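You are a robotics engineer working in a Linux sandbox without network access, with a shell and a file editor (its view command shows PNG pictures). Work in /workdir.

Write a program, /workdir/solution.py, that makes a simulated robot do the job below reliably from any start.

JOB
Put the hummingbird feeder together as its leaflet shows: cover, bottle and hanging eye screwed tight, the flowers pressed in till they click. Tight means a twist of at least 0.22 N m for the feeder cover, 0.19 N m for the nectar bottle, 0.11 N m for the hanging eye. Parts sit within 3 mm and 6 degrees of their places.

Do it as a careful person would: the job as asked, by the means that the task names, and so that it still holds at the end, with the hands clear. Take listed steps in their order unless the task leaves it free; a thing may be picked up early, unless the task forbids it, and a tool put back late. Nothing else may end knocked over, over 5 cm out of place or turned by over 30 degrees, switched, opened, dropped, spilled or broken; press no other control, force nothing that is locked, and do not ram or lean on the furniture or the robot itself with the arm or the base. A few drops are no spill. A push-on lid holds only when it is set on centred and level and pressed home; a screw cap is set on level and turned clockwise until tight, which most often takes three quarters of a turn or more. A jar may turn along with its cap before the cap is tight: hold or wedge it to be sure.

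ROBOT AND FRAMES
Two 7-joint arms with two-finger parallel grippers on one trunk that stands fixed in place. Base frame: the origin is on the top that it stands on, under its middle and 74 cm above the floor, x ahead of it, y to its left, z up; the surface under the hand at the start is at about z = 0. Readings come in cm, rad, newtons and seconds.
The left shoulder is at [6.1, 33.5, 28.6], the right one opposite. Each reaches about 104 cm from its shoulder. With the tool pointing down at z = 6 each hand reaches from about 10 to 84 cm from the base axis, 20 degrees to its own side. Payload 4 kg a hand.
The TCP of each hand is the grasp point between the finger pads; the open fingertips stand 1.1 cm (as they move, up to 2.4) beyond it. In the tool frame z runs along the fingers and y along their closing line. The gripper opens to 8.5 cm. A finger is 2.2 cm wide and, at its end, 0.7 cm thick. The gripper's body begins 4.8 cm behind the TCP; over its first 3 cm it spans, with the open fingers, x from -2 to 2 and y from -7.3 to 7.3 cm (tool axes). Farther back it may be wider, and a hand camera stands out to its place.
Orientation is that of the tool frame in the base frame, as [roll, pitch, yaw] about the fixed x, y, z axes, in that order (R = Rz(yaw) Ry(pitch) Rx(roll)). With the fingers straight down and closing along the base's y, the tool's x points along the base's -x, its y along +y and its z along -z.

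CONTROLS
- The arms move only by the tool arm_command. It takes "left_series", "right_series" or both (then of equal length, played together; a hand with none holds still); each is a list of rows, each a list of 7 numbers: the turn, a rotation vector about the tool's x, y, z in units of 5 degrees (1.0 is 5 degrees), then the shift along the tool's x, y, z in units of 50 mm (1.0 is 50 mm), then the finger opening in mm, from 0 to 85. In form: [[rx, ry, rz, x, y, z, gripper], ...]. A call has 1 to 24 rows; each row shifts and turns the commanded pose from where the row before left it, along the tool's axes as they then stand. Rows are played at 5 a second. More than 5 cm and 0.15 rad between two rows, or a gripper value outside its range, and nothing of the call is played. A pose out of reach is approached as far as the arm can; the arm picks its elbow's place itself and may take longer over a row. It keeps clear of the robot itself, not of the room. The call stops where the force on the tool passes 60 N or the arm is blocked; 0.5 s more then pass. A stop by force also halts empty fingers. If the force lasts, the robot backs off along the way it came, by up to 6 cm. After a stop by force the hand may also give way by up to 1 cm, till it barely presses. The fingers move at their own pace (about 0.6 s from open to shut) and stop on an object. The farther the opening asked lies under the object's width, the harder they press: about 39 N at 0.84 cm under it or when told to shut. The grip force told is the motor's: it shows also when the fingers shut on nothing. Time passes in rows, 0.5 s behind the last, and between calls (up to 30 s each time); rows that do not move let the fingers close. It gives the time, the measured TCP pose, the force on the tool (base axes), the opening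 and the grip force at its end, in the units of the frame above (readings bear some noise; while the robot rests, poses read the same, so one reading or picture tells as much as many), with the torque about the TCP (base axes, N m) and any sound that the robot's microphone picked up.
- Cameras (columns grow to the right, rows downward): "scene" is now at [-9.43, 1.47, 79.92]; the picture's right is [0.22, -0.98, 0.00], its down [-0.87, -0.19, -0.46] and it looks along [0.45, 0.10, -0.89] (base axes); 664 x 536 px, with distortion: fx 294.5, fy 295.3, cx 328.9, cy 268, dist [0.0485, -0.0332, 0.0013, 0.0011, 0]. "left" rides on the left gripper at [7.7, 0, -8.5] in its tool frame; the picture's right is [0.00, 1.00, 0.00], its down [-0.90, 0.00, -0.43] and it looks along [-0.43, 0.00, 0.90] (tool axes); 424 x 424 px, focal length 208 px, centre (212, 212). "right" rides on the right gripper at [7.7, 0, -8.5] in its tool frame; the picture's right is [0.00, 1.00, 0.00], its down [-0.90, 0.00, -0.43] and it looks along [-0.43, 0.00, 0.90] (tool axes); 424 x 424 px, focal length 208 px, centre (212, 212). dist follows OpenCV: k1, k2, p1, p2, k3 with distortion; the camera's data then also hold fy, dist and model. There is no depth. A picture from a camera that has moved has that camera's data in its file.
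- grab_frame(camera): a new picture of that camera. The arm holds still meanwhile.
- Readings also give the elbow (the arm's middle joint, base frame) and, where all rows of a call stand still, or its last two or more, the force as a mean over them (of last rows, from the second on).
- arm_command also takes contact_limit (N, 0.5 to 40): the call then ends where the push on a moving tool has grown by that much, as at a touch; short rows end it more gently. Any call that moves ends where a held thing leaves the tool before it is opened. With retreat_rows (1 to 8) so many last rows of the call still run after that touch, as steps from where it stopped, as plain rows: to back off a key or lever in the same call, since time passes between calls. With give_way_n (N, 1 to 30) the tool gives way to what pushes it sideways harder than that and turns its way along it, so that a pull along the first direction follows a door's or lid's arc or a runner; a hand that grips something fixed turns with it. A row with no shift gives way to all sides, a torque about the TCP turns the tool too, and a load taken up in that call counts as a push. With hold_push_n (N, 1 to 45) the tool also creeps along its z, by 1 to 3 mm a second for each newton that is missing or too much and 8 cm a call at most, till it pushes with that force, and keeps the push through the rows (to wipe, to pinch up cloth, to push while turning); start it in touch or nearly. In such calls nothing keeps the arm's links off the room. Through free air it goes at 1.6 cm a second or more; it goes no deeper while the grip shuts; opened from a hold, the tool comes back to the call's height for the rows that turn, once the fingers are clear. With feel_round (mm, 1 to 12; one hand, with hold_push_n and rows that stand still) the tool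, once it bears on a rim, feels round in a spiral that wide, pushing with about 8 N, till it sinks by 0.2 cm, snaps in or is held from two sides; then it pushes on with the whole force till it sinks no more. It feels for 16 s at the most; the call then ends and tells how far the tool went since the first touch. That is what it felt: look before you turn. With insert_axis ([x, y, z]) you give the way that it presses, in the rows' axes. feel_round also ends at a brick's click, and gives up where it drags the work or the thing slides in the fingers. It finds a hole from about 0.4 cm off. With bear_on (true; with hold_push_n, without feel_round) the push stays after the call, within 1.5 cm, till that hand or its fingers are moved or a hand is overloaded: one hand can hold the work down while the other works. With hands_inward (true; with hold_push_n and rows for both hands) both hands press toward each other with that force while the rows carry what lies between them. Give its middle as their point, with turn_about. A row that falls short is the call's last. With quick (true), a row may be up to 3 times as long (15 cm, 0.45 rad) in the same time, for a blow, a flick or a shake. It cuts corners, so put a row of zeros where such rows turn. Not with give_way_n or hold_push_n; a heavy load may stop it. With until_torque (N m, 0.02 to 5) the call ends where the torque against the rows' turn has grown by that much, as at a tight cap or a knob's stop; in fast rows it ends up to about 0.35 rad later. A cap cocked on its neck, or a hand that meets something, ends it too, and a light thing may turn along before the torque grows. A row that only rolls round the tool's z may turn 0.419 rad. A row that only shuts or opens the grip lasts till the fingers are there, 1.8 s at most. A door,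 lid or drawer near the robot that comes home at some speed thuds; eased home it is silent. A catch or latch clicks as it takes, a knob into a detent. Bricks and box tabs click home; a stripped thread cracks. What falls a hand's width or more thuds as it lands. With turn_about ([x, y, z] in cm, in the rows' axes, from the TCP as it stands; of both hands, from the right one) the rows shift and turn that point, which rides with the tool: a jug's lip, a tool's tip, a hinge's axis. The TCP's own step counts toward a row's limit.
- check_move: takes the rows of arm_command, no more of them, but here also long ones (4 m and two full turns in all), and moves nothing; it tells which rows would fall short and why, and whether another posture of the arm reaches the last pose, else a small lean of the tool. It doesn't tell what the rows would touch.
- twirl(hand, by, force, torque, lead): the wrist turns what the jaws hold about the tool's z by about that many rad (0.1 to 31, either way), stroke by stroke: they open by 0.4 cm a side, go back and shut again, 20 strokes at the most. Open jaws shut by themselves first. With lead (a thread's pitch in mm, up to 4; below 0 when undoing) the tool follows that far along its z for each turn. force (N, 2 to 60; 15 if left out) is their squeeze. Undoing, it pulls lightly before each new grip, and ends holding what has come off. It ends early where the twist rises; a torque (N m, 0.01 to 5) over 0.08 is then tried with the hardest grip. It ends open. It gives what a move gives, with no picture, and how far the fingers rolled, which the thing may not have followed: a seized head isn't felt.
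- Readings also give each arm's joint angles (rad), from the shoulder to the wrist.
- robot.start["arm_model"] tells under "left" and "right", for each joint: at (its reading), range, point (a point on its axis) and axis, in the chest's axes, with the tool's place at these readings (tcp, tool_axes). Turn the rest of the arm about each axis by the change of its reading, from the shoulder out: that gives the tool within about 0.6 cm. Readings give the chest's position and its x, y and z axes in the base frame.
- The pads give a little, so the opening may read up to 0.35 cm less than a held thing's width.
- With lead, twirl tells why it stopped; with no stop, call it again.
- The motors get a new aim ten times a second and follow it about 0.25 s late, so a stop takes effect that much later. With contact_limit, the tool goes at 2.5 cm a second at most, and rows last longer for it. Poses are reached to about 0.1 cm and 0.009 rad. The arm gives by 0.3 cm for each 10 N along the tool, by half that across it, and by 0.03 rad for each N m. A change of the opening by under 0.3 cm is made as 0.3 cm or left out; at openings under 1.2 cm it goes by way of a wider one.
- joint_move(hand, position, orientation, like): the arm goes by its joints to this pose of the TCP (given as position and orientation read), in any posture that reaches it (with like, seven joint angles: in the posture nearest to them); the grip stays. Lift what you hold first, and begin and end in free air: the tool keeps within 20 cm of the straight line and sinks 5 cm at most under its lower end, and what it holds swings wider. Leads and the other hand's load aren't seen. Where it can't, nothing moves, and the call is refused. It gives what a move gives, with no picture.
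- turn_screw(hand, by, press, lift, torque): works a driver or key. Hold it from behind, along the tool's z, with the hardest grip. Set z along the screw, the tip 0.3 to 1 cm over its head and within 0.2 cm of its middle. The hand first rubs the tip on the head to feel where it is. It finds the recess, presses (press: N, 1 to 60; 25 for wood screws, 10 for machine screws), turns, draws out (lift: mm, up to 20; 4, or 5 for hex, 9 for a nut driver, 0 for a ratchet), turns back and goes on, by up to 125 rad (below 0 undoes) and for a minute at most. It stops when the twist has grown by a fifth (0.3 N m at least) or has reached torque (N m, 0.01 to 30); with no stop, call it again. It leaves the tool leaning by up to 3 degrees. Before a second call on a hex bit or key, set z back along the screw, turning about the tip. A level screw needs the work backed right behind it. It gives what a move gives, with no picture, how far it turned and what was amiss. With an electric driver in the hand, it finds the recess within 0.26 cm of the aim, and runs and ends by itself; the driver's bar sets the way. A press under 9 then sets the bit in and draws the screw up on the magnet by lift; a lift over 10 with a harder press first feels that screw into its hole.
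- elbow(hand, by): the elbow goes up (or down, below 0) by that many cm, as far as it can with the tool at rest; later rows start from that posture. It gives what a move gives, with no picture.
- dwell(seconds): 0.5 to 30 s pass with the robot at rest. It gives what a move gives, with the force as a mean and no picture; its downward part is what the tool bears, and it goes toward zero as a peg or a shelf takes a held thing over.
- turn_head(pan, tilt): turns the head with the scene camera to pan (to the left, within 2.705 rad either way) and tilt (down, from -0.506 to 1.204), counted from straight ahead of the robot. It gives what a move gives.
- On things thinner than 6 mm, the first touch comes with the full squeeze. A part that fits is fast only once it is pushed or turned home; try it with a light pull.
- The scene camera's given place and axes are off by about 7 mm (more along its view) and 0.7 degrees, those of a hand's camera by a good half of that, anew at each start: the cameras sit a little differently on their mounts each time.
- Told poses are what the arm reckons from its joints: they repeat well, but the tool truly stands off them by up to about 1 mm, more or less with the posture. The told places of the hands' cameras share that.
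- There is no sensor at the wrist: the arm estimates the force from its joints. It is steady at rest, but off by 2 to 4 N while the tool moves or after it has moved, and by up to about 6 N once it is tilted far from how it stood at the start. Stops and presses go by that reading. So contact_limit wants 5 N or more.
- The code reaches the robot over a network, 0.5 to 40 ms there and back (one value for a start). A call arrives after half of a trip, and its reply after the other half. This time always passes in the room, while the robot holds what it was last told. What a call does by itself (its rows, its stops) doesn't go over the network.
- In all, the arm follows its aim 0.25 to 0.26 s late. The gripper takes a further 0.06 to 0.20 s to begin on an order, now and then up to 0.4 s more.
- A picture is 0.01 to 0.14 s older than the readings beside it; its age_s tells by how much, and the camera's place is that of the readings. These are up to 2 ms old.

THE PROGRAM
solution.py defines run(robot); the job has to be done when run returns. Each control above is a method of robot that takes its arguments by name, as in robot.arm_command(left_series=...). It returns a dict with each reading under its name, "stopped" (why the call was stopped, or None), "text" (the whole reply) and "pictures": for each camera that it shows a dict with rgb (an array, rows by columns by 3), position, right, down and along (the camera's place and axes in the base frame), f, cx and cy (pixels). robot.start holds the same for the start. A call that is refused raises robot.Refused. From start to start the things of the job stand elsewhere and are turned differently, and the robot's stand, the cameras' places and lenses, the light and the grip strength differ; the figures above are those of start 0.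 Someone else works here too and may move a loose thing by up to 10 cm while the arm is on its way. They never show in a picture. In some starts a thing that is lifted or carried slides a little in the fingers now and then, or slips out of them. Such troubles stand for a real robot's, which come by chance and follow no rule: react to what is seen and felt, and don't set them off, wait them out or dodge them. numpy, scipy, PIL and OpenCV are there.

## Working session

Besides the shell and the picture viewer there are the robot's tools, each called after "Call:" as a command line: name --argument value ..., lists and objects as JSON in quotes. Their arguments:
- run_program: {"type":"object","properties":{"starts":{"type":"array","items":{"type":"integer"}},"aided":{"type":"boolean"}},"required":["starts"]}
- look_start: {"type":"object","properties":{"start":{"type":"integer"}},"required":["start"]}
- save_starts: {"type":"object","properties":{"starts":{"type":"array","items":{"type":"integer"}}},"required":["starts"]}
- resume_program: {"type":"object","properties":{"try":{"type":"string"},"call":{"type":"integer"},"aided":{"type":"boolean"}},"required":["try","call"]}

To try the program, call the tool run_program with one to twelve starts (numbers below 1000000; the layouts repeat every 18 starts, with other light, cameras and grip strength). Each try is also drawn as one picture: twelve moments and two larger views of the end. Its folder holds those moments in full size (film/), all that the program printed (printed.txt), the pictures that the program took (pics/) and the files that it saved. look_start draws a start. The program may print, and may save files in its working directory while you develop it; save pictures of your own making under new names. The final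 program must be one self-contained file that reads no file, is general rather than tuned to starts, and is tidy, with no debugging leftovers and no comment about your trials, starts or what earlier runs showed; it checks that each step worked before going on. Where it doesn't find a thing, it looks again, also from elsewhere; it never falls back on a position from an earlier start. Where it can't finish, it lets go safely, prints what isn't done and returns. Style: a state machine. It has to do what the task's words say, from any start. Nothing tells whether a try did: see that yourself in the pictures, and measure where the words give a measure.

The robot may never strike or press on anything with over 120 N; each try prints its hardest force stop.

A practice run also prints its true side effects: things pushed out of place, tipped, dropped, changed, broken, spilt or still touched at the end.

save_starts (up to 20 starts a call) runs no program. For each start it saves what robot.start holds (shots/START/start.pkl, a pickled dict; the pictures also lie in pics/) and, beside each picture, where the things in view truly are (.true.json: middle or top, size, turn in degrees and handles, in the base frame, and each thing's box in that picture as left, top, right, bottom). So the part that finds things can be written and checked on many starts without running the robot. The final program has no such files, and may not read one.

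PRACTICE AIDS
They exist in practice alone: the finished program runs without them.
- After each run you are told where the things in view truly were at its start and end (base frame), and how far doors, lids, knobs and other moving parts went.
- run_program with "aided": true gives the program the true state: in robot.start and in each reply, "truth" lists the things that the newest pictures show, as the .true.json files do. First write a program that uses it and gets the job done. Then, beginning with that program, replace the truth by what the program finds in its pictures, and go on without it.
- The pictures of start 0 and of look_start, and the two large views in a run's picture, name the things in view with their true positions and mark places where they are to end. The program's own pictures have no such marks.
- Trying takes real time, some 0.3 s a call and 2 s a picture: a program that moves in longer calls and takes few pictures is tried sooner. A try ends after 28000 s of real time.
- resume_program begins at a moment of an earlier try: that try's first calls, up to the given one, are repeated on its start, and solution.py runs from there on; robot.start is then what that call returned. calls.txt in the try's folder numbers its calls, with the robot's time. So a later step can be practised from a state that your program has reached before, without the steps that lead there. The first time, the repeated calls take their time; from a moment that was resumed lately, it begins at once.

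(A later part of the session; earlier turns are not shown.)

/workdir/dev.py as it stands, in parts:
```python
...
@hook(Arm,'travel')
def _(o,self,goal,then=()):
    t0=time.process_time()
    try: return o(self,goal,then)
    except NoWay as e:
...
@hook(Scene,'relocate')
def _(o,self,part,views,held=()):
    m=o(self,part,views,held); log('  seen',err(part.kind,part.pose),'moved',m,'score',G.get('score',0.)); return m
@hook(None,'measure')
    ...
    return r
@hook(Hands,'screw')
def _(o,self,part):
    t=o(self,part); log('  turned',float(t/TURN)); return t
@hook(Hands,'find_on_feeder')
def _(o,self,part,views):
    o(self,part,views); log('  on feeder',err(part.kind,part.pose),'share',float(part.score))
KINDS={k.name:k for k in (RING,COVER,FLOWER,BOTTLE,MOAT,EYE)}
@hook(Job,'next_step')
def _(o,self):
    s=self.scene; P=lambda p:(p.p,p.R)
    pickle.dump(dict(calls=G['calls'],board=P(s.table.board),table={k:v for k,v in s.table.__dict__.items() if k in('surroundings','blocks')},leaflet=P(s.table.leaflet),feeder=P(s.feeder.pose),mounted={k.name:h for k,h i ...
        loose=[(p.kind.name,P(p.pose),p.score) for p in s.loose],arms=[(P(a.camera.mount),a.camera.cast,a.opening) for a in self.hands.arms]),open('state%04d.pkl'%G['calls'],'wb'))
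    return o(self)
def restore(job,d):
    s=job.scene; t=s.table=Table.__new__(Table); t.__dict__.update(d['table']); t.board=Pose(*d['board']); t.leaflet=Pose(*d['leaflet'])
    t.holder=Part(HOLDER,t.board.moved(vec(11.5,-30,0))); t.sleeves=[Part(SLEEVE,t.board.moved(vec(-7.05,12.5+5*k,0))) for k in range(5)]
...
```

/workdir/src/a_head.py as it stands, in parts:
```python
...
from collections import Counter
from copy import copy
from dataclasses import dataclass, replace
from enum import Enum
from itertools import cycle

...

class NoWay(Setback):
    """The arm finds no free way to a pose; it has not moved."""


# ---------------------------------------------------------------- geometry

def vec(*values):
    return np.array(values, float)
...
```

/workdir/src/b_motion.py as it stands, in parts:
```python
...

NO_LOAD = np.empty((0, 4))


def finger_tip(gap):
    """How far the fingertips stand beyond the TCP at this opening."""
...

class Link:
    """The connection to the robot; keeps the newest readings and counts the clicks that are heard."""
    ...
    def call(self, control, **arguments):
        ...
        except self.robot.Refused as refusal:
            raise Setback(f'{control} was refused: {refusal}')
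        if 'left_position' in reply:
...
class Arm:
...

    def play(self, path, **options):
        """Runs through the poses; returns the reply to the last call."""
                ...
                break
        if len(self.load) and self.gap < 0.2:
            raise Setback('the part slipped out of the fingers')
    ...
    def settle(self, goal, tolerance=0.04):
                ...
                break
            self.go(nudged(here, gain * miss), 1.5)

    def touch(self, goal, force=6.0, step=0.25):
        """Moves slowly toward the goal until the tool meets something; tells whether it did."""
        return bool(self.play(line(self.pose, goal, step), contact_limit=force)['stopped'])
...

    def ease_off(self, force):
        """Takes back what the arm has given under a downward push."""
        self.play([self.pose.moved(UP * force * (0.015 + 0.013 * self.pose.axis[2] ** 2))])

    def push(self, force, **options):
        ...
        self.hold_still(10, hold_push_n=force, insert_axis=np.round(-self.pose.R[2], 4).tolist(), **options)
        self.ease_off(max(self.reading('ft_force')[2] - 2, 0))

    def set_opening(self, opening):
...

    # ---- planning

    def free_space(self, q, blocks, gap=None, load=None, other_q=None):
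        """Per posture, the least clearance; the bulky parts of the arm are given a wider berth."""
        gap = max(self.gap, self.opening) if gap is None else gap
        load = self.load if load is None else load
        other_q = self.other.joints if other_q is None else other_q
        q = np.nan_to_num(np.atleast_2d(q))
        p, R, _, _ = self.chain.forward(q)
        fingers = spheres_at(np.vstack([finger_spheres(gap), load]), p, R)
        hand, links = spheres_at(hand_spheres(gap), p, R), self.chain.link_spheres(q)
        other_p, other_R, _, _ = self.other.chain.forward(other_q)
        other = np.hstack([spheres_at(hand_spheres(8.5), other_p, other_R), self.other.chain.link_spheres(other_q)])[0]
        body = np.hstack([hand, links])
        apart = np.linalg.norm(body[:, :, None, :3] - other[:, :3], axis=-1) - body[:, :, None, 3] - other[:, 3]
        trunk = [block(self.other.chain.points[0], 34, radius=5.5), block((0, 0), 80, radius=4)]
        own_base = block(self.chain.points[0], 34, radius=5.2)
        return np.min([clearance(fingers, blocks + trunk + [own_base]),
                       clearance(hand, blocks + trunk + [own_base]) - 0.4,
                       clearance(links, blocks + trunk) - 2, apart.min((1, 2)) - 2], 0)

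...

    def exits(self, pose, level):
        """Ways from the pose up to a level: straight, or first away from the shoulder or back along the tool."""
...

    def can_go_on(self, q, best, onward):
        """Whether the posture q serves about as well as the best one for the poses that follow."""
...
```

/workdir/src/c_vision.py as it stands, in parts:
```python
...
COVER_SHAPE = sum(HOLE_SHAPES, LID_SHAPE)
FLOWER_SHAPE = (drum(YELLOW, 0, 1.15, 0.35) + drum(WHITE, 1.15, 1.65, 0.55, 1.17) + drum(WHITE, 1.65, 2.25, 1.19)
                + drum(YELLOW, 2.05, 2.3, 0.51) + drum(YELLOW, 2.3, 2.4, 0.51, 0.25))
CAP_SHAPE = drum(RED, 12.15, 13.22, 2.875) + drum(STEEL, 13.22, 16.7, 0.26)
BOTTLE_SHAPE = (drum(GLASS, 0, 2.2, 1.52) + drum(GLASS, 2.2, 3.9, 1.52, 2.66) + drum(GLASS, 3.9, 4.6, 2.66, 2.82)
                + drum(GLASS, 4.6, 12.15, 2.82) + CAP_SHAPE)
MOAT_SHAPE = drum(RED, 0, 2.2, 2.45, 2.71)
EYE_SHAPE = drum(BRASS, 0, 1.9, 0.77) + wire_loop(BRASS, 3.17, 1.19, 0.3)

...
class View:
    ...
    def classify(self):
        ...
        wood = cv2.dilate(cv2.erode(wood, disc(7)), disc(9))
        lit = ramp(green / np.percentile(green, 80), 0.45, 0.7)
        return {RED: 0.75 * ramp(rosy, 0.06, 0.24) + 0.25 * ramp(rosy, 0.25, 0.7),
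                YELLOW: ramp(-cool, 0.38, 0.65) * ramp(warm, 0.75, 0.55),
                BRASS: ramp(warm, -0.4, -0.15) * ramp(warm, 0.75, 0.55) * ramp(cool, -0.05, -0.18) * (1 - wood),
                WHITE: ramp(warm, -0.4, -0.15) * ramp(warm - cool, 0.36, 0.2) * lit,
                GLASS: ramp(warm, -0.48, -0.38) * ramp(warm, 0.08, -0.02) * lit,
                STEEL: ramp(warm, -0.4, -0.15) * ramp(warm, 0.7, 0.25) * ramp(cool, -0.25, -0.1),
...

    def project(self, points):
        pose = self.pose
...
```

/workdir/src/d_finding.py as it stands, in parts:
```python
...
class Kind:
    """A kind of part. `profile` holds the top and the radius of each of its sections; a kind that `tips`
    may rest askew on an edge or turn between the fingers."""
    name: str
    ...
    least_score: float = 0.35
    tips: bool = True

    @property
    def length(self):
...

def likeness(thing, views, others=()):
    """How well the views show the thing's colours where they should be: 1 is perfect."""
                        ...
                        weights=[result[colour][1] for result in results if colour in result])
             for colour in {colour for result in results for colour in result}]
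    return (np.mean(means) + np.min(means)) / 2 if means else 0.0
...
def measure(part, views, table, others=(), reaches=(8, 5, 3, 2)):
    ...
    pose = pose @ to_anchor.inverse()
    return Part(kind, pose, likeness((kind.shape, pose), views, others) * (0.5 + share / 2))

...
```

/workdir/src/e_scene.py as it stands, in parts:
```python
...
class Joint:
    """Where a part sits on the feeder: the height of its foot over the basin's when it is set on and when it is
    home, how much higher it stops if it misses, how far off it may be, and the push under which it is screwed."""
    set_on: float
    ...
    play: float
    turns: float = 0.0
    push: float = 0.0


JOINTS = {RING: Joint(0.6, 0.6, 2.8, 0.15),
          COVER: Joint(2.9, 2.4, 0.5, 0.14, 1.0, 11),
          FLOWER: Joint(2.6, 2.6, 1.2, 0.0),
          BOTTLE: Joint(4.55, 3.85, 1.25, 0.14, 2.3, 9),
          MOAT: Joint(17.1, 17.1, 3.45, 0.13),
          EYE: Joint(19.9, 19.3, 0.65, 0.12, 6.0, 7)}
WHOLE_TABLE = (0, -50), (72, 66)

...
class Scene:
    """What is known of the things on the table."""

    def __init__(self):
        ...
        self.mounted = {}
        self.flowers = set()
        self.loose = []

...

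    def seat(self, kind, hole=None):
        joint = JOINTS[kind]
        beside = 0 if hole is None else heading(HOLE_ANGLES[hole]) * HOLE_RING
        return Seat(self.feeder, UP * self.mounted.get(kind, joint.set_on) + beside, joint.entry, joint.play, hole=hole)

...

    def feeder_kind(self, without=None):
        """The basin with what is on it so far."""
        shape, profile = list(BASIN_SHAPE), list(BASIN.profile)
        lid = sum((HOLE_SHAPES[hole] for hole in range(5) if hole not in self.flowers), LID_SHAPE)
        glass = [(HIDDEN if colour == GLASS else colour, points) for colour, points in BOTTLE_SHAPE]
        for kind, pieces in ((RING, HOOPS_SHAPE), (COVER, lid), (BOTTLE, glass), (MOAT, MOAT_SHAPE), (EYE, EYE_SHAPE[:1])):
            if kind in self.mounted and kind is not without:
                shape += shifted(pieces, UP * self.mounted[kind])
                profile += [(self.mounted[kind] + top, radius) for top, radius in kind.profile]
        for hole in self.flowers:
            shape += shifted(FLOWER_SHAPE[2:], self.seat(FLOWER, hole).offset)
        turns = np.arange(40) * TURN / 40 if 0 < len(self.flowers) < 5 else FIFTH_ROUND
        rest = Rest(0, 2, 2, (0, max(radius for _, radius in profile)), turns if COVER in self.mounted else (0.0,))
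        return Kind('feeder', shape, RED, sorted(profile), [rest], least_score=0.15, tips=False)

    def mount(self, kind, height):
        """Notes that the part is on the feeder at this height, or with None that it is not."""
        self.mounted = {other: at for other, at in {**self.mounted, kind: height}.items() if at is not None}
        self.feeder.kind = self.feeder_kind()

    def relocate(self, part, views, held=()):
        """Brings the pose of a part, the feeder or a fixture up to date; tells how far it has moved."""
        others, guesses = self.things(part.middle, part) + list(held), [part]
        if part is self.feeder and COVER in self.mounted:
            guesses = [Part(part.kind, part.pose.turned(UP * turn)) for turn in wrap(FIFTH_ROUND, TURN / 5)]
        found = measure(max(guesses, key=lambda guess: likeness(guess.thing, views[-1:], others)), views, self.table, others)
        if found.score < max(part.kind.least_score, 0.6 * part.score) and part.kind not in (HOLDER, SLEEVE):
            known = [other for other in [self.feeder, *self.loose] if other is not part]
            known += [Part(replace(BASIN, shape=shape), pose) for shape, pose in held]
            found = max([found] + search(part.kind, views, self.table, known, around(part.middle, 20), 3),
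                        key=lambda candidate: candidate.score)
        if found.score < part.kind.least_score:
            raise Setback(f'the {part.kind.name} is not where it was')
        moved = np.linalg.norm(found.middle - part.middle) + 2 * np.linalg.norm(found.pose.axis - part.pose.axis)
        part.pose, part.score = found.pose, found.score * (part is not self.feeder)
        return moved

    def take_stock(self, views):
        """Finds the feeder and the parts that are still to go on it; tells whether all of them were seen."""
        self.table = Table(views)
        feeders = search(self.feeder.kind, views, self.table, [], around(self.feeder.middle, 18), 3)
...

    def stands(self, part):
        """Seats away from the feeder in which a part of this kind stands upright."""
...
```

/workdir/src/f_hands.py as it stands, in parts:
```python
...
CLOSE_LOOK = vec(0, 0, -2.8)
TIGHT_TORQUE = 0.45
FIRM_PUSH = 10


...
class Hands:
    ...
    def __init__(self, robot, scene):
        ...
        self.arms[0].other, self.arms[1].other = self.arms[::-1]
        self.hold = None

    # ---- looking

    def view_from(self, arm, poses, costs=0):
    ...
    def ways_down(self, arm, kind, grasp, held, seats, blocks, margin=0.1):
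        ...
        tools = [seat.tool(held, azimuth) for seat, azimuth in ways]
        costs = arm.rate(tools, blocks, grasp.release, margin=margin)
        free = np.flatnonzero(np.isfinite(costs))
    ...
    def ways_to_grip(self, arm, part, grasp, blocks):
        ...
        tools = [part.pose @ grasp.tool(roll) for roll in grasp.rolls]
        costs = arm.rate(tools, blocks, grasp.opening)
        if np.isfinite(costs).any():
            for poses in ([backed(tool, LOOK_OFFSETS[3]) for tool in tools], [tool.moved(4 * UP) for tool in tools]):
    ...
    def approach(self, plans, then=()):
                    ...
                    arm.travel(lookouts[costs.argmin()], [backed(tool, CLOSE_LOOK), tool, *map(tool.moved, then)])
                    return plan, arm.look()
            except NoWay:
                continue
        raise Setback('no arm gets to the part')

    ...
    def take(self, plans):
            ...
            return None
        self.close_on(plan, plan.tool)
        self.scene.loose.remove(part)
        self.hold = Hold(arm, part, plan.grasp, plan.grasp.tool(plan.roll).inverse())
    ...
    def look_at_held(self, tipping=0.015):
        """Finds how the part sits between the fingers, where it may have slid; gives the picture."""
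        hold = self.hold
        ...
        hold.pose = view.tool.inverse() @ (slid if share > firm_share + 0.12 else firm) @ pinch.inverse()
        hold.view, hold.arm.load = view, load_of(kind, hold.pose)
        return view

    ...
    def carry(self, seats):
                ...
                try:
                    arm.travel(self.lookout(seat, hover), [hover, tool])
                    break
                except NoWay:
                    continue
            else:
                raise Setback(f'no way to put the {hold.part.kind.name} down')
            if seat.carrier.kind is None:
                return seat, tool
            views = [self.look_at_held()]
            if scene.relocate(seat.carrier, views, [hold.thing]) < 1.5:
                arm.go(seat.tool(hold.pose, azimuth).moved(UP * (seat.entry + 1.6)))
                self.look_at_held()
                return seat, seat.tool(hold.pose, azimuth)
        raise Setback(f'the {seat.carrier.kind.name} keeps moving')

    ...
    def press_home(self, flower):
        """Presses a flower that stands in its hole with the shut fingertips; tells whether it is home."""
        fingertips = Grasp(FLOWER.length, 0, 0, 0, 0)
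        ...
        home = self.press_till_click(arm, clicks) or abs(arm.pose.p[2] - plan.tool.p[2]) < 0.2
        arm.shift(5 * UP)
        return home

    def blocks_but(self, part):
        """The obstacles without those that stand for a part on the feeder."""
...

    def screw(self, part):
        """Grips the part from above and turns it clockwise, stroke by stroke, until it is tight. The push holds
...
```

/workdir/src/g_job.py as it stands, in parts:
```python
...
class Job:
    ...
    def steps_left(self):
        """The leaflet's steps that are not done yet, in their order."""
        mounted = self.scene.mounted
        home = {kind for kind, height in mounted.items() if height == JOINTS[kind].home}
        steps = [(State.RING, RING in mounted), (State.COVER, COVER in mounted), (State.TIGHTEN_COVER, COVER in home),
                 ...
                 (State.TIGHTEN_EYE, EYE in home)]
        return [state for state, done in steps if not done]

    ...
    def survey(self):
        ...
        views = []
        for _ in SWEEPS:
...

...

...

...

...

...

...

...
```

```bash
cd /workdir; python3 - <<'EOF'
from ed import *
# ================= motion
sub(B,'''        return np.min([clearance(fingers, blocks + trunk + [own_base]),
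                       clearance(hand, blocks + trunk + [own_base]) - 0.4,
                       clearance(links, blocks + trunk) - 2, apart.min((1, 2)) - 2], 0)''',
'''        berth = np.min([flat_distance(p - 6 * R[:, :, 2], arm.chain.points[0]) for arm in (self, self.other)], 0)
        return np.min([clearance(fingers, blocks + trunk + [own_base]),
                       clearance(hand, blocks + trunk + [own_base]) - 0.4,
                       clearance(links, blocks + trunk) - 2, apart.min((1, 2)) - 2, berth - BASE_BERTH], 0)''')
sub(B,"NO_LOAD = np.empty((0, 4))\n","NO_LOAD = np.empty((0, 4))\nBASE_BERTH = 11.4\nRISES = 0, 3, 7, 12, 18, 26\n")
sub(B,"radius=5.2)","radius=5.4)")
cut(B,"    def play(self, path, **options):","        if len(self.load) and self.gap < 0.2:",'''    def rows(self, path):
        steps = [before.inverse() @ pose for before, pose in zip([self.pose, *path], path)]
        return np.round([[*np.degrees(rotvec(step.R)) / 5, *step.p / 5, self.opening * 10] for step in steps], 5).tolist()

    def can_play(self, path):
        """Asks the robot whether it would get through the poses."""
        reply = self.link.call('check_move', **{self.side + '_series': self.rows(path)})
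        return f'{self.side} hand would fall short' not in reply

    def play(self, path, **options):
        """Runs through the poses; returns the reply to the last call."""
        rows = self.rows(path)
        for first in range(0, len(rows), 24):
            reply = self.link.call('arm_command', **{self.side + '_series': rows[first:first + 24]}, **options)
            if reply['stopped']:
                break
''')
sub(B,'''            self.go(nudged(here, gain * miss), 1.5)
''','''            self.go(nudged(here, gain * miss), 1.5)
        if np.linalg.norm(goal.p - self.pose.p) > 0.4:
            raise Setback(f'the {self.side} arm is held up')
''')
cut(B,"    def exits(self, pose, level):","    def can_go_on",'''    def exits(self, pose, q, level):
        """Free ways from the pose up to a level: straight, or first away from the shoulder or back along the tool.
        Gives the poses and the postures of each, beginning with the given ones."""
        outward = heading(bearing(pose.p - self.chain.points[0]))
        for first in (0 * UP, 9 * outward + 2 * UP, -6 * pose.axis, 16 * outward + 4 * UP):
            path = [pose] + (line(pose, pose.moved(first), 3.0) if first.any() else [])
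            if level > path[-1].p[2]:
                path += line(path[-1], path[-1].moved(UP * (level - path[-1].p[2])), 3.0)
            postures = np.vstack([q, self.chain.follow(q, path[1:])])
            if self.passable(postures):
                yield path, postures

    def travel(self, goal, then=(), rises=(-np.inf, *RISES)):
        """Goes to the goal over a low free way, and arrives in a posture from which it can go on through `then`."""
        posture = self.chain.solve(goal.p[None], goal.R[None])[0]
        if np.isnan(posture).any():
            raise NoWay(f'the {self.side} arm does not reach there')
        start, onward, by_joints = self.pose, [pose for pair in zip([goal, *then], then) for pose in line(*pair)], []
        for level in max(start.p[2], goal.p[2]) + np.array(rises):
            for (up, rising), (down, sinking) in product(self.exits(start, self.joints, level),
                                                         self.exits(goal, posture, level)):
                between = np.linspace(rising[-1], sinking[-1], 30)
                places, tools, _, _ = self.chain.forward(between)
                twist = rotvec(tools[1:] @ tools[:-1].transpose(0, 2, 1))[:, 2].sum()
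                path = self.swing(up[-1], down[-1], twist) + down[-2::-1]
                postures = np.vstack([rising, self.chain.follow(rising[-1], path)])
                if self.passable(postures) and self.can_go_on(postures[-1], posture, onward):
                    return self.run(up[1:] + path)
                if is_direct(places):
                    by_joints.append((up, down, sinking[-1], np.vstack([rising, between, sinking[::-1]])))
        for up, down, like, postures in by_joints:
            if self.passable(postures):
                self.run(up)
                if self.move_joints(down[-1], like):
                    return self.run(down[::-1])
                return self.travel(goal, then, rises[3:])
        raise NoWay(f'no free way for the {self.side} arm')

    def move_joints(self, goal, like):
        """Goes to the goal by the joints; tells whether the robot agreed to."""
        try:
            self.link.call('joint_move', hand=self.side, position=goal.p.tolist(), like=like.tolist(),
                           orientation=Rotation.from_matrix(goal.R).as_euler('xyz').tolist())
        except Refusal:
            return False
        if np.linalg.norm(self.pose.p - goal.p) > 1.2:
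            raise Setback(f'the {self.side} arm did not arrive')
        return True

''')
sub(B,"raise Setback(f'{control} was refused: {refusal}')","raise Refusal(f'{control} was refused: {refusal}')")
sub(B,"class Link:",'''def is_direct(places):
    """Whether a way keeps as near to the straight line and as high as a move by the joints has to."""
    straight = np.linspace(places[0], places[-1], len(places))
    astray = np.linalg.norm(places[:, None] - straight, axis=-1).min(1)
    return astray.max() < 19 and places[:, 2].min() > straight[:, 2].min() - 4.5


class Link:''')
sub(A,'''class NoWay(Setback):
    """The arm finds no free way to a pose; it has not moved."""
''','''class NoWay(Setback):
    """The arm finds no free way to a pose."""


class Refusal(Setback):
    """The robot has refused a call."""
''')
sub(A,"from itertools import cycle","from itertools import cycle, product")
# ================= vision
sub(C,"WHITE: ramp(warm, -0.4, -0.15) * ramp(warm - cool, 0.36, 0.2) * lit,","WHITE: ramp(warm, -0.42, -0.2) * ramp(warm - cool, 0.36, 0.2) * ramp(light, 0.15, 0.35),")
sub(C,"ramp(warm, 0.08, -0.02) * lit,","ramp(warm, 0.08, -0.02) * ramp(light, 0.45, 0.7),")
sub(C,"        lit = ramp(green / np.percentile(green, 80), 0.45, 0.7)\n","        light = green / np.percentile(green, 80)\n")
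sub(C,"drum(WHITE, 1.15, 1.65, 0.55, 1.17) + drum(WHITE, 1.65, 2.25, 1.19)","drum(WHITE, 1.15, 1.65, 0.55, 1.2) + drum(WHITE, 1.65, 2.25, 1.22)")
sub(C,'''    def project(self, points):''','''    def without(self, thing):
        """The same picture, blind to where the thing shows."""
        view = copy(self)
        view.blind = cv2.dilate(self.paint([thing])[0], np.ones((3, 3))) > 0
        return view

    def project(self, points):''')
sub(C,"CAP_SHAPE = drum(RED, 12.15, 13.22, 2.875) + drum(STEEL, 13.22, 16.7, 0.26)\nBOTTLE_SHAPE = (drum(GLASS, 0, 2.2, 1.52) + drum(GLASS, 2.2, 3.9, 1.52, 2.66) + drum(GLASS, 3.9, 4.6, 2.66, 2.82)\n                + drum(GLASS, 4.6, 12.15, 2.82) + CAP_SHAPE)",
"CAP_SHAPE = drum(RED, 12.15, 13.22, 2.875)\nGLASS_SHAPE = (drum(GLASS, 0, 2.2, 1.52) + drum(GLASS, 2.2, 3.9, 1.52, 2.66) + drum(GLASS, 3.9, 4.6, 2.66, 2.82)\n               + drum(GLASS, 4.6, 12.15, 2.82))\nSTUD_SHAPE = drum(STEEL, 13.22, 16.7, 0.26)\nBOTTLE_SHAPE = GLASS_SHAPE + CAP_SHAPE + STUD_SHAPE")
# ================= finding
sub(D,'''    may rest askew on an edge or turn between the fingers."""''','''    may rest askew on an edge or turn between the fingers; `marks` are the colours that it is known by."""''')
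sub(D,"    tips: bool = True\n","    tips: bool = True\n    marks: tuple = range(HIDDEN)\n")
sub(D,"def likeness(thing, views, others=()):","def likeness(thing, views, others=(), marks=range(HIDDEN)):")
sub(D,"for colour in {colour for result in results for colour in result}]","for colour in marks if any(colour in result for result in results)]")
sub(D,"likeness((kind.shape, pose), views, others) * (0.5","likeness((kind.shape, pose), views, others, kind.marks) * (0.5")
# ================= scene
sub(E,'''    home, how much higher it stops if it misses, how far off it may be, and the push under which it is screwed."""''',
'''    home, how much higher it stops if it misses, how far off it may be, and the turns that take it home."""''')
sub(E,"    turns: float = 0.0\n    push: float = 0.0\n","    turns: float = 0.0\n")
sub(E,"0.14, 1.0, 11)","0.14, 1.0)"); sub(E,"0.14, 2.3, 9)","0.14, 2.3)"); sub(E,"0.12, 6.0, 7)","0.12, 6.0)")
sub(E,"WHOLE_TABLE =","STACK = RING, COVER, BOTTLE, MOAT, EYE\nWHOLE_TABLE =")
sub(E,'''    """What is known of the things on the table."""
''','''    """What is known of the things on the table. `mounted` tells for each kind of part on the feeder how many
    turns it has been given, `flowers` for each filled hole whether its flower is pressed home."""
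''')
sub(E,"        self.flowers = set()\n","        self.tight = set()\n        self.flowers = {}\n")
sub(E,'''    def seat(self, kind, hole=None):''','''    def height(self, kind):
        joint = JOINTS[kind]
        turns = joint.turns if kind in self.tight else self.mounted.get(kind, 0)
        return np.interp(turns, (0, joint.turns), (joint.set_on, joint.home))

    def seat(self, kind, hole=None):''')
sub(E,"UP * self.mounted.get(kind, joint.set_on) + beside","UP * self.height(kind) + beside")
cut(E,"    def feeder_kind(self, without=None):","    def stands(self, part):",'''    def feeder_kind(self, without=None):
        """The basin with what is on it so far."""
        shape, profile = list(BASIN_SHAPE), list(BASIN.profile)
        lid = sum((HOLE_SHAPES[hole] for hole in range(5) if hole not in self.flowers), LID_SHAPE)
        bottle = [(HIDDEN, points) for _, points in GLASS_SHAPE] + CAP_SHAPE + STUD_SHAPE * (MOAT not in self.mounted)
        for kind, pieces in zip(STACK, (HOOPS_SHAPE, lid, bottle, MOAT_SHAPE, [(HIDDEN, EYE_SHAPE[0][1])])):
            if kind in self.mounted and kind is not without:
                shape += shifted(pieces, UP * self.height(kind))
                profile += [(self.height(kind) + top, radius) for top, radius in kind.profile]
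        for hole in self.flowers if without is not FLOWER else ():
            shape += shifted(BLOSSOM_SHAPE, self.seat(FLOWER, hole).offset)
        turns = np.arange(40) * TURN / 40 if 0 < len(self.flowers) < 5 else FIFTH_ROUND
        rest = Rest(0, 2, 2, (0, max(radius for _, radius in profile)), turns if COVER in self.mounted else (0.0,))
        return Kind('feeder', shape, RED, sorted(profile), [rest], (), 0.25, False, (RED,))

    def mount(self, kind, turns=0.0):
        """Notes that the part is on the feeder and has been given so many turns, or with None that it is not."""
        self.mounted = {other: given for other, given in {**self.mounted, kind: turns}.items() if given is not None}
        self.feeder.kind = self.feeder_kind()

    def plant(self, hole, pressed):
        """Notes that the hole holds a flower, or with None that it does not."""
        self.flowers = {other: state for other, state in {**self.flowers, hole: pressed}.items() if state is not None}
        self.feeder.kind = self.feeder_kind()

    def relocate(self, part, views):
        """Brings the pose of a part, the feeder or a fixture up to date; tells how far it has moved."""
        others, turns = self.things(part.middle, part), [0.0]
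        if part is self.feeder:
            turns = wrap(np.array(part.kind.rests[0].turns), TURN if 0 < len(self.flowers) < 5 else TURN / 5)
        turn = max(turns, key=lambda turn: likeness((part.kind.shape, part.pose.turned(UP * turn)), views, others)
                   - 0.02 * abs(turn))
        found = measure(Part(part.kind, part.pose.turned(UP * turn)), views, self.table, others)
        if found.score < max(part.kind.least_score, 0.6 * part.score) and part.kind not in (HOLDER, SLEEVE):
            known = [other for other in [self.feeder, *self.loose] if other is not part]
            found = max([found] + search(part.kind, views[-1:], self.table, known, around(part.middle, 20), 3),
                        key=lambda candidate: candidate.score)
        if found.score < part.kind.least_score:
            raise Setback(f'the {part.kind.name} is not where it was')
        moved = np.linalg.norm(found.middle - part.middle) + 2 * np.linalg.norm(found.pose.axis - part.pose.axis)
        part.pose, part.score = found.pose, found.score
        return moved

    def find_mounted(self, kind, views):
        """The part as the views show it in its seat; its score is the share of its contour that they confirm."""
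        guess, others = self.on_feeder(kind).pose, [(self.feeder_kind(kind).shape, self.feeder.pose)]
        shape = CAP_SHAPE if kind is BOTTLE else kind.shape
        turns = (0.0,) if kind is COVER else kind.rests[0].turns
        guess = max((guess.turned(UP * turn) for turn in turns), key=lambda pose: likeness((shape, pose), views, others))
        return Part(kind, *fit(shape, guess, [0.06, 0.06, 0.2, 0.015, 0.015, 0.3], views, others))

    def read_feeder(self, views):
        """Corrects what is noted of the feeder: a part may have fallen off it, or into its seat."""
        self.relocate(self.feeder, views)
        for kind in STACK:
            if kind not in self.tight:
                there = self.find_mounted(kind, views).score > SEEN_IN_SEAT
                self.mount(kind, self.mounted.get(kind, 0.0) if there else None)
            if kind not in self.mounted:
                break
        others = [(self.feeder_kind(FLOWER).shape, self.feeder.pose)]
        for hole in range(5) if COVER in self.tight else ():
            blossom = BLOSSOM_SHAPE, self.on_feeder(FLOWER, hole).pose
            seen = [view.contrast([blossom, *others]).get(YELLOW, (0, 0)) for view in views]
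            shown = [contrast for contrast, pixels in seen if pixels > 20]
            if shown:
                self.plant(hole, self.flowers.get(hole, False) if max(shown) > 0.25 else None)

    def find_feeder(self, views):
        self.table = Table(views)
        feeders = search(self.feeder.kind, views, self.table, [], around(self.feeder.middle, 18), 3)
        if not feeders:
            raise Setback('the feeder is not in sight')
        self.feeder.pose = min(feeders, key=lambda found: flat_distance(found.middle, self.feeder.middle)).pose

    def take_stock(self, views):
        """Finds the parts that are still to go on the feeder; tells whether all of them were seen."""
        self.loose = []
        wanted = {kind: 5 - len(self.flowers) if kind is FLOWER else int(kind not in self.mounted)
                  for kind in (RING, COVER, BOTTLE, MOAT, FLOWER, EYE)}
        for kind, count in wanted.items():
            if count:
                known = [self.feeder, *self.loose]
                self.loose += search(kind, views, self.table, known, WHOLE_TABLE, 5 + 2 * count)[:count]
        return len(self.loose) == sum(wanted.values())

''')
sub(E,"WHOLE_TABLE =","SEEN_IN_SEAT = 0.5\nWHOLE_TABLE =")
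cut(C,"FLOWER_SHAPE = (","CAP_SHAPE =",'''BLOSSOM_SHAPE = drum(WHITE, 1.65, 2.25, 1.22) + drum(YELLOW, 2.05, 2.3, 0.51) + drum(YELLOW, 2.3, 2.4, 0.51, 0.25)
FLOWER_SHAPE = drum(YELLOW, 0, 1.15, 0.35) + drum(WHITE, 1.15, 1.65, 0.55, 1.2) + BLOSSOM_SHAPE
''')
# ================= hands
sub(F,"TIGHT_TORQUE = 0.45\nFIRM_PUSH = 10\n","TIGHT_TORQUE = 0.45\n")
sub(F,"        self.hold = None\n\n    # ---- looking","        self.hold = None\n        self.failures = []\n\n    # ---- looking")
sub(F,'''    # ---- planning

''','''    # ---- planning

    @contextmanager
    def trying(self, arm, tool):
        """Notes the tool's pose if what is done there fails, so that other poses are preferred from then on."""
        try:
            yield
        except Setback:
            self.failures.append((arm, tool))
            raise

    def distrust(self, arm, tools):
        return np.array([sum(other is arm and np.linalg.norm(tool.p - failed.p) < 2.5
                             and np.trace(tool.R @ failed.R.T) > 2.9 for other, failed in self.failures)
                         for tool in tools])

''')
sub(A,"from copy import copy\n","from contextlib import contextmanager\nfrom copy import copy\n")
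sub(F,"costs = arm.rate(tools, blocks, grasp.release, margin=margin)","costs = arm.rate(tools, blocks, grasp.release, margin=margin) + self.distrust(arm, tools)")
sub(F,"        costs = arm.rate(tools, blocks, grasp.opening)\n","        costs = arm.rate(tools, blocks, grasp.opening) + self.distrust(arm, tools)\n")
sub(F,'''                    return plan, arm.look()
            except NoWay:
                continue
''','''                    if arm.can_play([tool]):
                        return plan, arm.look()
            except NoWay:
                pass
            self.failures.append((arm, tool))
''')
sub(F,"        self.close_on(plan, plan.tool)\n","        with self.trying(arm, plan.tool):\n            self.close_on(plan, plan.tool)\n")
sub(F,'''        hold.view, hold.arm.load = view, load_of(kind, hold.pose)
        return view''','''        hold.view, hold.arm.load = view, load_of(kind, hold.pose)
        return view.without(hold.thing)''')
sub(F,'''where it may have slid; gives the picture."""''','''where it may have slid; gives the rest of the picture."""''')
sub(F,'''                    arm.travel(self.lookout(seat, hover), [hover, tool])
                    break
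                except NoWay:
                    continue
''','''                    arm.travel(self.lookout(seat, hover), [hover, tool])
                    if arm.can_play([hover, tool]):
                        break
                except NoWay:
                    pass
                self.failures.append((arm, tool))
''')
sub(F,'''            if scene.relocate(seat.carrier, views, [hold.thing]) < 1.5:
                arm.go(seat.tool(hold.pose, azimuth).moved(UP * (seat.entry + 1.6)))
                self.look_at_held()
                return seat, seat.tool(hold.pose, azimuth)
''','''            if scene.relocate(seat.carrier, views) < 1.5:
                arm.go(seat.tool(hold.pose, azimuth).moved(UP * (seat.entry + 1.6)))
                if scene.relocate(seat.carrier, views + [self.look_at_held()]) < 0.6:
                    return seat, seat.tool(hold.pose, azimuth)
''')
cut(F,"    def screw(self, part):",None,'''    def grip_mounted(self, kind, blocks):
        """Grips a part that has been set on the feeder from above, and holds it upright; gives the arm."""
        scene, grasp = self.scene, kind.grasps[0]
        plans = [plan for arm in self.arms for plan in self.ways_to_grip(arm, scene.on_feeder(kind), grasp, blocks)]
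        plan, view = self.approach(sorted(plans, key=lambda plan: plan.cost - 0.02 * min(
            flat_distance(plan.arm.chain.points[0], scene.feeder.middle), 40)))
        arm = plan.arm
        if scene.relocate(scene.feeder, [view]) > 1:
            raise Setback('the feeder has been moved')
        arm.go(Pose(backed(plan.tool, CLOSE_LOOK).p, arm.pose.R))
        views = [view, arm.look()]
        scene.relocate(scene.feeder, views)
        part = scene.find_mounted(kind, views)
        if part.score < SEEN_IN_SEAT:
            raise Setback(f'the {kind.name} is not on the feeder')
        tool = max((part.pose @ grasp.tool(roll) for roll in grasp.rolls), key=lambda pose: np.trace(pose.R @ arm.pose.R.T))
        with self.trying(arm, tool):
            self.close_on(plan, tool)
        arm.settle(Pose(vec(*scene.feeder.pose.p[:2], tool.p[2]), tool_axes(bearing(tool.R[:, 0]))), 0.07)
        return arm

    def regrip(self, arm, kind, blocks):
        """Opens the fingers, rolls the hand back and grips again."""
        grasp = kind.grasps[0]
        place = vec(*arm.pose.p[:2], max(arm.pose.p[2], (self.scene.on_feeder(kind).pose @ grasp.tool(0)).p[2]))
        arm.set_opening(grasp.opening)
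        back = -arm.roll_room(-TURN - 0.3, blocks)
        back = np.pi * (back // np.pi) if len(grasp.rolls) == 2 else back
        if back < 1:
            raise Setback(f'no room to turn the {kind.name}')
        arm.run(arm.roll_path(-back))
        arm.settle(Pose(place, tool_axes(bearing(arm.pose.R[:, 0]))), 0.07)
        arm.set_opening(0)
        if abs(arm.gap - grasp.width) > 0.45:
            raise Setback(f'the fingers missed the {kind.name}')

    def screw(self, kind):
        """Turns the part clockwise, stroke by stroke, until the twist stops the hand twice running. The push holds
        the basin by friction, and limits the twist to what makes the basin slip."""
        scene, needed, grasp = self.scene, JOINTS[kind].turns, kind.grasps[0]
        blocks = self.blocks_but(scene.on_feeder(kind))
        arm, most, stalls = self.grip_mounted(kind, blocks), max(scene.mounted[kind], needed) + 1.5, 0
        while stalls < 2 or scene.mounted[kind] < 0.7 * needed:
            if stalls > 3 or scene.mounted[kind] > most:
                raise Setback(f'the {kind.name} ' + ('jams' if stalls else 'does not get tight'))
            if arm.roll_room(1.5, blocks) < 1.2:
                self.regrip(arm, kind, blocks)
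            stroke, before = arm.roll_room(TURN + 0.3, blocks) - 0.3, bearing(arm.pose.R[:, 0])
            push = np.interp(scene.mounted[kind] + stroke / TURN - needed, (-0.5, 0, 1), (8, 11, 17))
            stopped = arm.play([arm.pose] * 2 + arm.roll_path(stroke), hold_push_n=push, until_torque=TIGHT_TORQUE)['stopped']
            gained = (before - bearing(arm.pose.R[:, 0]) + 0.1) % TURN - 0.1 if stopped else stroke
            stalls = (stalls + 1 if gained < 0.9 else 1) if stopped else 0
            scene.mount(kind, scene.mounted[kind] + gained / TURN)
            arm.ease_off()
        arm.set_opening(grasp.opening)
        arm.shift(UP * (kind.length - grasp.height + grasp.depth + 2))
''')
sub(B,'''    def ease_off(self, force):
        """Takes back what the arm has given under a downward push."""
''','''    def ease_off(self):
        """Takes back what the arm has given under a downward push."""
        force = max(self.reading('ft_force')[2] - 1, 0)
''')
sub(B,"        self.ease_off(max(self.reading('ft_force')[2] - 2, 0))\n","        self.ease_off()\n")
sub(F,'''    # ---- planning

    @contextmanager''','''    def views_of_feeder(self, kind=None):
        """Pictures of the feeder from two sides, or of one of the parts on it."""
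        arm, scene = min(self.arms, key=lambda arm: arm.is_parked), self.scene
        top = scene.on_feeder(kind).middle if kind else scene.feeder.pose.place(UP * max(scene.feeder.kind.length, 9))
        first = bearing(arm.pose.R[:, 0])
        return [view for turn in (0, 2.6) for view in self.view_of(arm, top, 11, first + turn)]

    # ---- planning

    @contextmanager''')
# ================= job
cut(G,"        mounted = self.scene.mounted\n","        return [state for state, done",'''        mounted, tight = self.scene.mounted, self.scene.tight
        steps = [(State.RING, RING in mounted), (State.COVER, COVER in mounted), (State.TIGHTEN_COVER, COVER in tight),
                 (State.FLOWERS, sum(self.scene.flowers.values()) == 5), (State.BOTTLE, BOTTLE in mounted),
                 (State.TIGHTEN_BOTTLE, BOTTLE in tight), (State.MOAT, MOAT in mounted), (State.EYE, EYE in mounted),
                 (State.TIGHTEN_EYE, EYE in tight)]
''')
cut(G,"        views = []\n        for _ in SWEEPS:","        return self.next_step()\n\n    def sweep",'''        scene, views = self.scene, self.sweep()
        if scene.feeder is None:
            self.find_basin(views)
            for arm in sorted(self.hands.arms, key=lambda arm: arm.is_parked):
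                views += self.calibrate(arm, [view for view in views if view.camera is arm.camera])
            scene.table = Table(views)
        else:
            scene.find_feeder(views)
            scene.read_feeder(self.hands.views_of_feeder())
        for _ in SWEEPS[1:]:
            if scene.take_stock(views):
                return self.next_step()
            views += self.sweep()
        scene.take_stock(views)
''')
cut(G,"    def put_on(self, kind):","    # ---- when something went wrong",'''    def put_on(self, kind):
        scene, hands = self.scene, self.hands
        seats = [scene.seat(kind)]
        self.fetch(kind, seats)
        hands.lower_into(*hands.carry(seats))
        scene.mount(kind)
        hands.release()
        if not JOINTS[kind].turns:
            self.verify(kind)
        return self.next_step()

    def verify(self, kind):
        """Makes sure that the part sits as low on the feeder as it should."""
        scene, joint, views = self.scene, JOINTS[kind], self.hands.views_of_feeder(kind)
        scene.relocate(scene.feeder, views)
        part = scene.find_mounted(kind, views)
        if part.score < SEEN_IN_SEAT or part.pose.p[2] - scene.feeder.pose.p[2] > joint.home + 0.3:
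            raise Setback(f'the {kind.name} does not sit in its place')

    def tighten(self, kind):
        self.hands.screw(kind)
        self.verify(kind)
        self.scene.tight.add(kind)
        return self.next_step()

    def put_flower(self):
        """Puts one more flower in, after pressing home any that has not been heard to click."""
        scene, hands = self.scene, self.hands
        for hole, pressed in scene.flowers.items():
            if not pressed:
                hands.press_home(scene.on_feeder(FLOWER, hole))
                scene.plant(hole, True)
                return self.next_step()
        seats = [scene.seat(FLOWER, hole) for hole in range(5) if hole not in scene.flowers]
        self.fetch(FLOWER, seats)
        seat, tool = hands.carry(seats)
        scene.plant(seat.hole, hands.press_in(seat, tool))
        hands.release()
        return self.next_step()

    def check(self):
        self.scene.read_feeder(self.hands.views_of_feeder())
        if self.steps_left():
            raise Setback('the feeder is not complete')
        return State.FINISH

''')
sub(F,'''with the shut fingertips; tells whether it is home."""''','''with the shut fingertips."""''')
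sub(F,"        arm.shift(5 * UP)\n        return home\n","        arm.shift(5 * UP)\n        if not home:\n            raise Setback('the flower does not click in')\n")
# ================= dev
V='dev.py'
sub(V,"def _(o,self,goal,then=()):\n    t0=time.process_time()\n    try: return o(self,goal,then)","def _(o,self,goal,then=(),*a):\n    t0=time.process_time()\n    try: return o(self,goal,then,*a)")
sub(V,"def _(o,self,part,views,held=()):\n    m=o(self,part,views,held);","def _(o,self,part,views):\n    m=o(self,part,views);")
cut(V,"@hook(Hands,'screw')","KINDS=","""@hook(Hands,'screw')
def _(o,self,kind):
    o(self,kind); log('  turned',float(self.scene.mounted[kind]))
@hook(Scene,'find_mounted')
def _(o,self,kind,views):
    p=o(self,kind,views); log('  on feeder',err(kind,p.pose),'share',float(p.score)); return p
@hook(Scene,'read_feeder')
def _(o,self,views):
    o(self,views); log('  read',[k.name for k in self.mounted],self.flowers)
@hook(Arm,'can_play')
def _(o,self,path):
    r=o(self,path)
    if not r: log('   cannot play',self.side,path[-1].p,path[-1].axis)
    return r
""")
sub(V,"flowers=s.flowers,","flowers=s.flowers,tight=[k.name for k in s.tight],")
sub(V,"s.flowers=d['flowers'];","s.flowers=d['flowers']; s.tight={KINDS[k] for k in d['tight']};")
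sub('vu.py',"s.flowers=d['flowers'];","""s.flowers=d['flowers']; s.tight={KINDS[k] for k in d.get('tight',[])}
    if 'tight' not in d: s.tight={k for k,h in s.mounted.items() if JOINTS[k].turns and h==JOINTS[k].home}; s.mounted={k:0 for k in s.mounted}; s.flowers={h:True for h in s.flowers}
    pass;""")
EOF
cat > u9.py <<'EOF'
from vu import *
# presence scores of mounted parts (present / absent) and flowers in recorded views
for r,ns in (('025_start0',None),('025_start4',None),('025_start8',None)):
    sts=sorted(int(f[-8:-4]) for f in glob.glob(rd(r)+'/state*')); N=nums(r)
    for st in sts:
        s=scene_of(r,st); n=max(k for k in N if k<=st)
        v=lv(r,n)
        if st-n>1 or abs(v.tool.p[:2]-s.feeder.middle[:2]).max()>8: continue
        s.relocate(s.feeder,[v]); out=[]
        for k in STACK:
            out.append('%s%s %.2f'%(k.name.split()[-1],'+' if k in s.mounted else '-',s.find_mounted(k,[v]).score))
            if k not in s.mounted: break
        oth=[(s.feeder_kind(FLOWER).shape,s.feeder.pose)]
        fl=[('+' if h in s.flowers else '-')+'%.2f/%d'%v.contrast([(BLOSSOM_SHAPE,s.on_feeder(FLOWER,h).pose),*oth]).get(YELLOW,(0,0)) for h in range(5)]
        print(r,n,'%.2f'%s.feeder.score,*out,*fl)
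EOF
python3 u9.py; python3 u7.py | tail -4
```

```text
025_start0 40 0.93 ring- 0.14 -0.00/144 -0.00/177 -0.00/162 -0.00/128 -0.00/113
025_start0 95 0.67 ring+ 0.85 cover- 0.36 -0.00/77 -0.00/94 -0.00/107 -0.00/97 -0.00/79
025_start0 158 0.67 ring+ 0.85 cover+ 0.86 bottle- 0.00 -0.00/102 -0.00/141 -0.00/139 -0.00/111 -0.00/0
025_start0 350 0.68 ring+ 0.84 cover+ 0.76 bottle+ 0.89 moat- 0.85 +0.22/51 +0.00/0 +0.00/0 +0.22/49 +0.28/51
025_start0 374 0.68 ring+ 0.84 cover+ 0.73 bottle+ 0.95 moat+ 0.90 eye- 0.00 +0.25/50 +0.00/5 +0.00/0 +0.20/47 +0.25/53
025_start0 491 0.75 ring+ 0.91 cover+ 0.84 bottle+ 0.00 moat+ 0.74 eye+ 0.68 +0.45/42 +0.34/43 +0.00/0 +0.00/0 +0.37/38
025_start4 44 0.77 ring- 0.06 -0.00/140 -0.00/173 -0.00/164 -0.00/123 -0.00/112
025_start4 71 0.76 ring+ 0.90 cover- 0.20 -0.00/94 -0.00/97 -0.00/85 -0.00/69 -0.00/76
025_start4 127 0.71 ring+ 0.86 cover+ 0.90 bottle- 0.00 -0.00/0 -0.00/109 -0.00/137 -0.00/128 -0.00/71
025_start4 313 0.73 ring+ 0.90 cover+ 0.85 bottle+ 0.87 moat- 0.71 +0.35/46 +0.41/50 +0.36/50 +0.00/0 +0.00/0
025_start4 339 0.72 ring+ 0.84 cover+ 0.78 bottle+ 1.00 moat+ 0.96 eye- 0.00 +0.00/0 +-0.00/12 +0.32/45 +0.42/47 +0.28/46
025_start8 97 0.66 ring+ 0.84 cover- 0.40 -0.00/89 -0.00/107 -0.00/95 -0.00/74 -0.00/78
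025_start8 155 0.66 ring+ 0.85 cover+ 0.90 bottle- 0.00 -0.00/68 -0.00/78 -0.00/134 -0.00/148 -0.00/122
025_start8 447 0.68 ring+ 0.83 cover+ 0.75 bottle+ 0.93 moat- 0.91 +0.00/0 +0.00/5 +0.23/51 +0.25/54 +0.22/45
025_start8 477 0.68 ring+ 0.82 cover+ 0.75 bottle+ 0.95 moat+ 0.95 eye- 0.00 +0.00/0 +0.00/10 +0.26/50 +0.24/52 +0.17/48
025_start8 522 0.66 ring+ 0.77 cover+ 0.63 bottle+ 0.36 moat+ 0.97 eye- 0.00 +0.28/53 +0.00/0 +0.00/0 +0.35/75 +0.35/56
025_start8 573 0.67 ring+ 0.80 cover+ 0.70 bottle+ 0.00 moat+ 0.93 eye- 0.00 +0.00/0 +0.00/0 +0.30/67 +0.34/58 +0.18/53
[42.52 44.4   1.39] 0.8317653689982255 [{1: (np.float64(0.87), 12232)}]
[42.52 44.4   1.39] 0.3468392666292541 [{1: (np.float64(0.87), 12230)}, {1: (np.float64(0.01), 11162)}]
[24.42 54.07  2.1 ] 0.34464441767759796 [{2: (np.float64(0.38), 219), 4: (np.float64(0.46), 481)}]
[24.43 54.06  2.13] 0.27934264151101473 [{2: (np.float64(0.39), 215), 4: (np.float64(0.47), 485)}, {2: (np.float64(0.31), 250), 4: (np.float64(0.39), 531)}]
```

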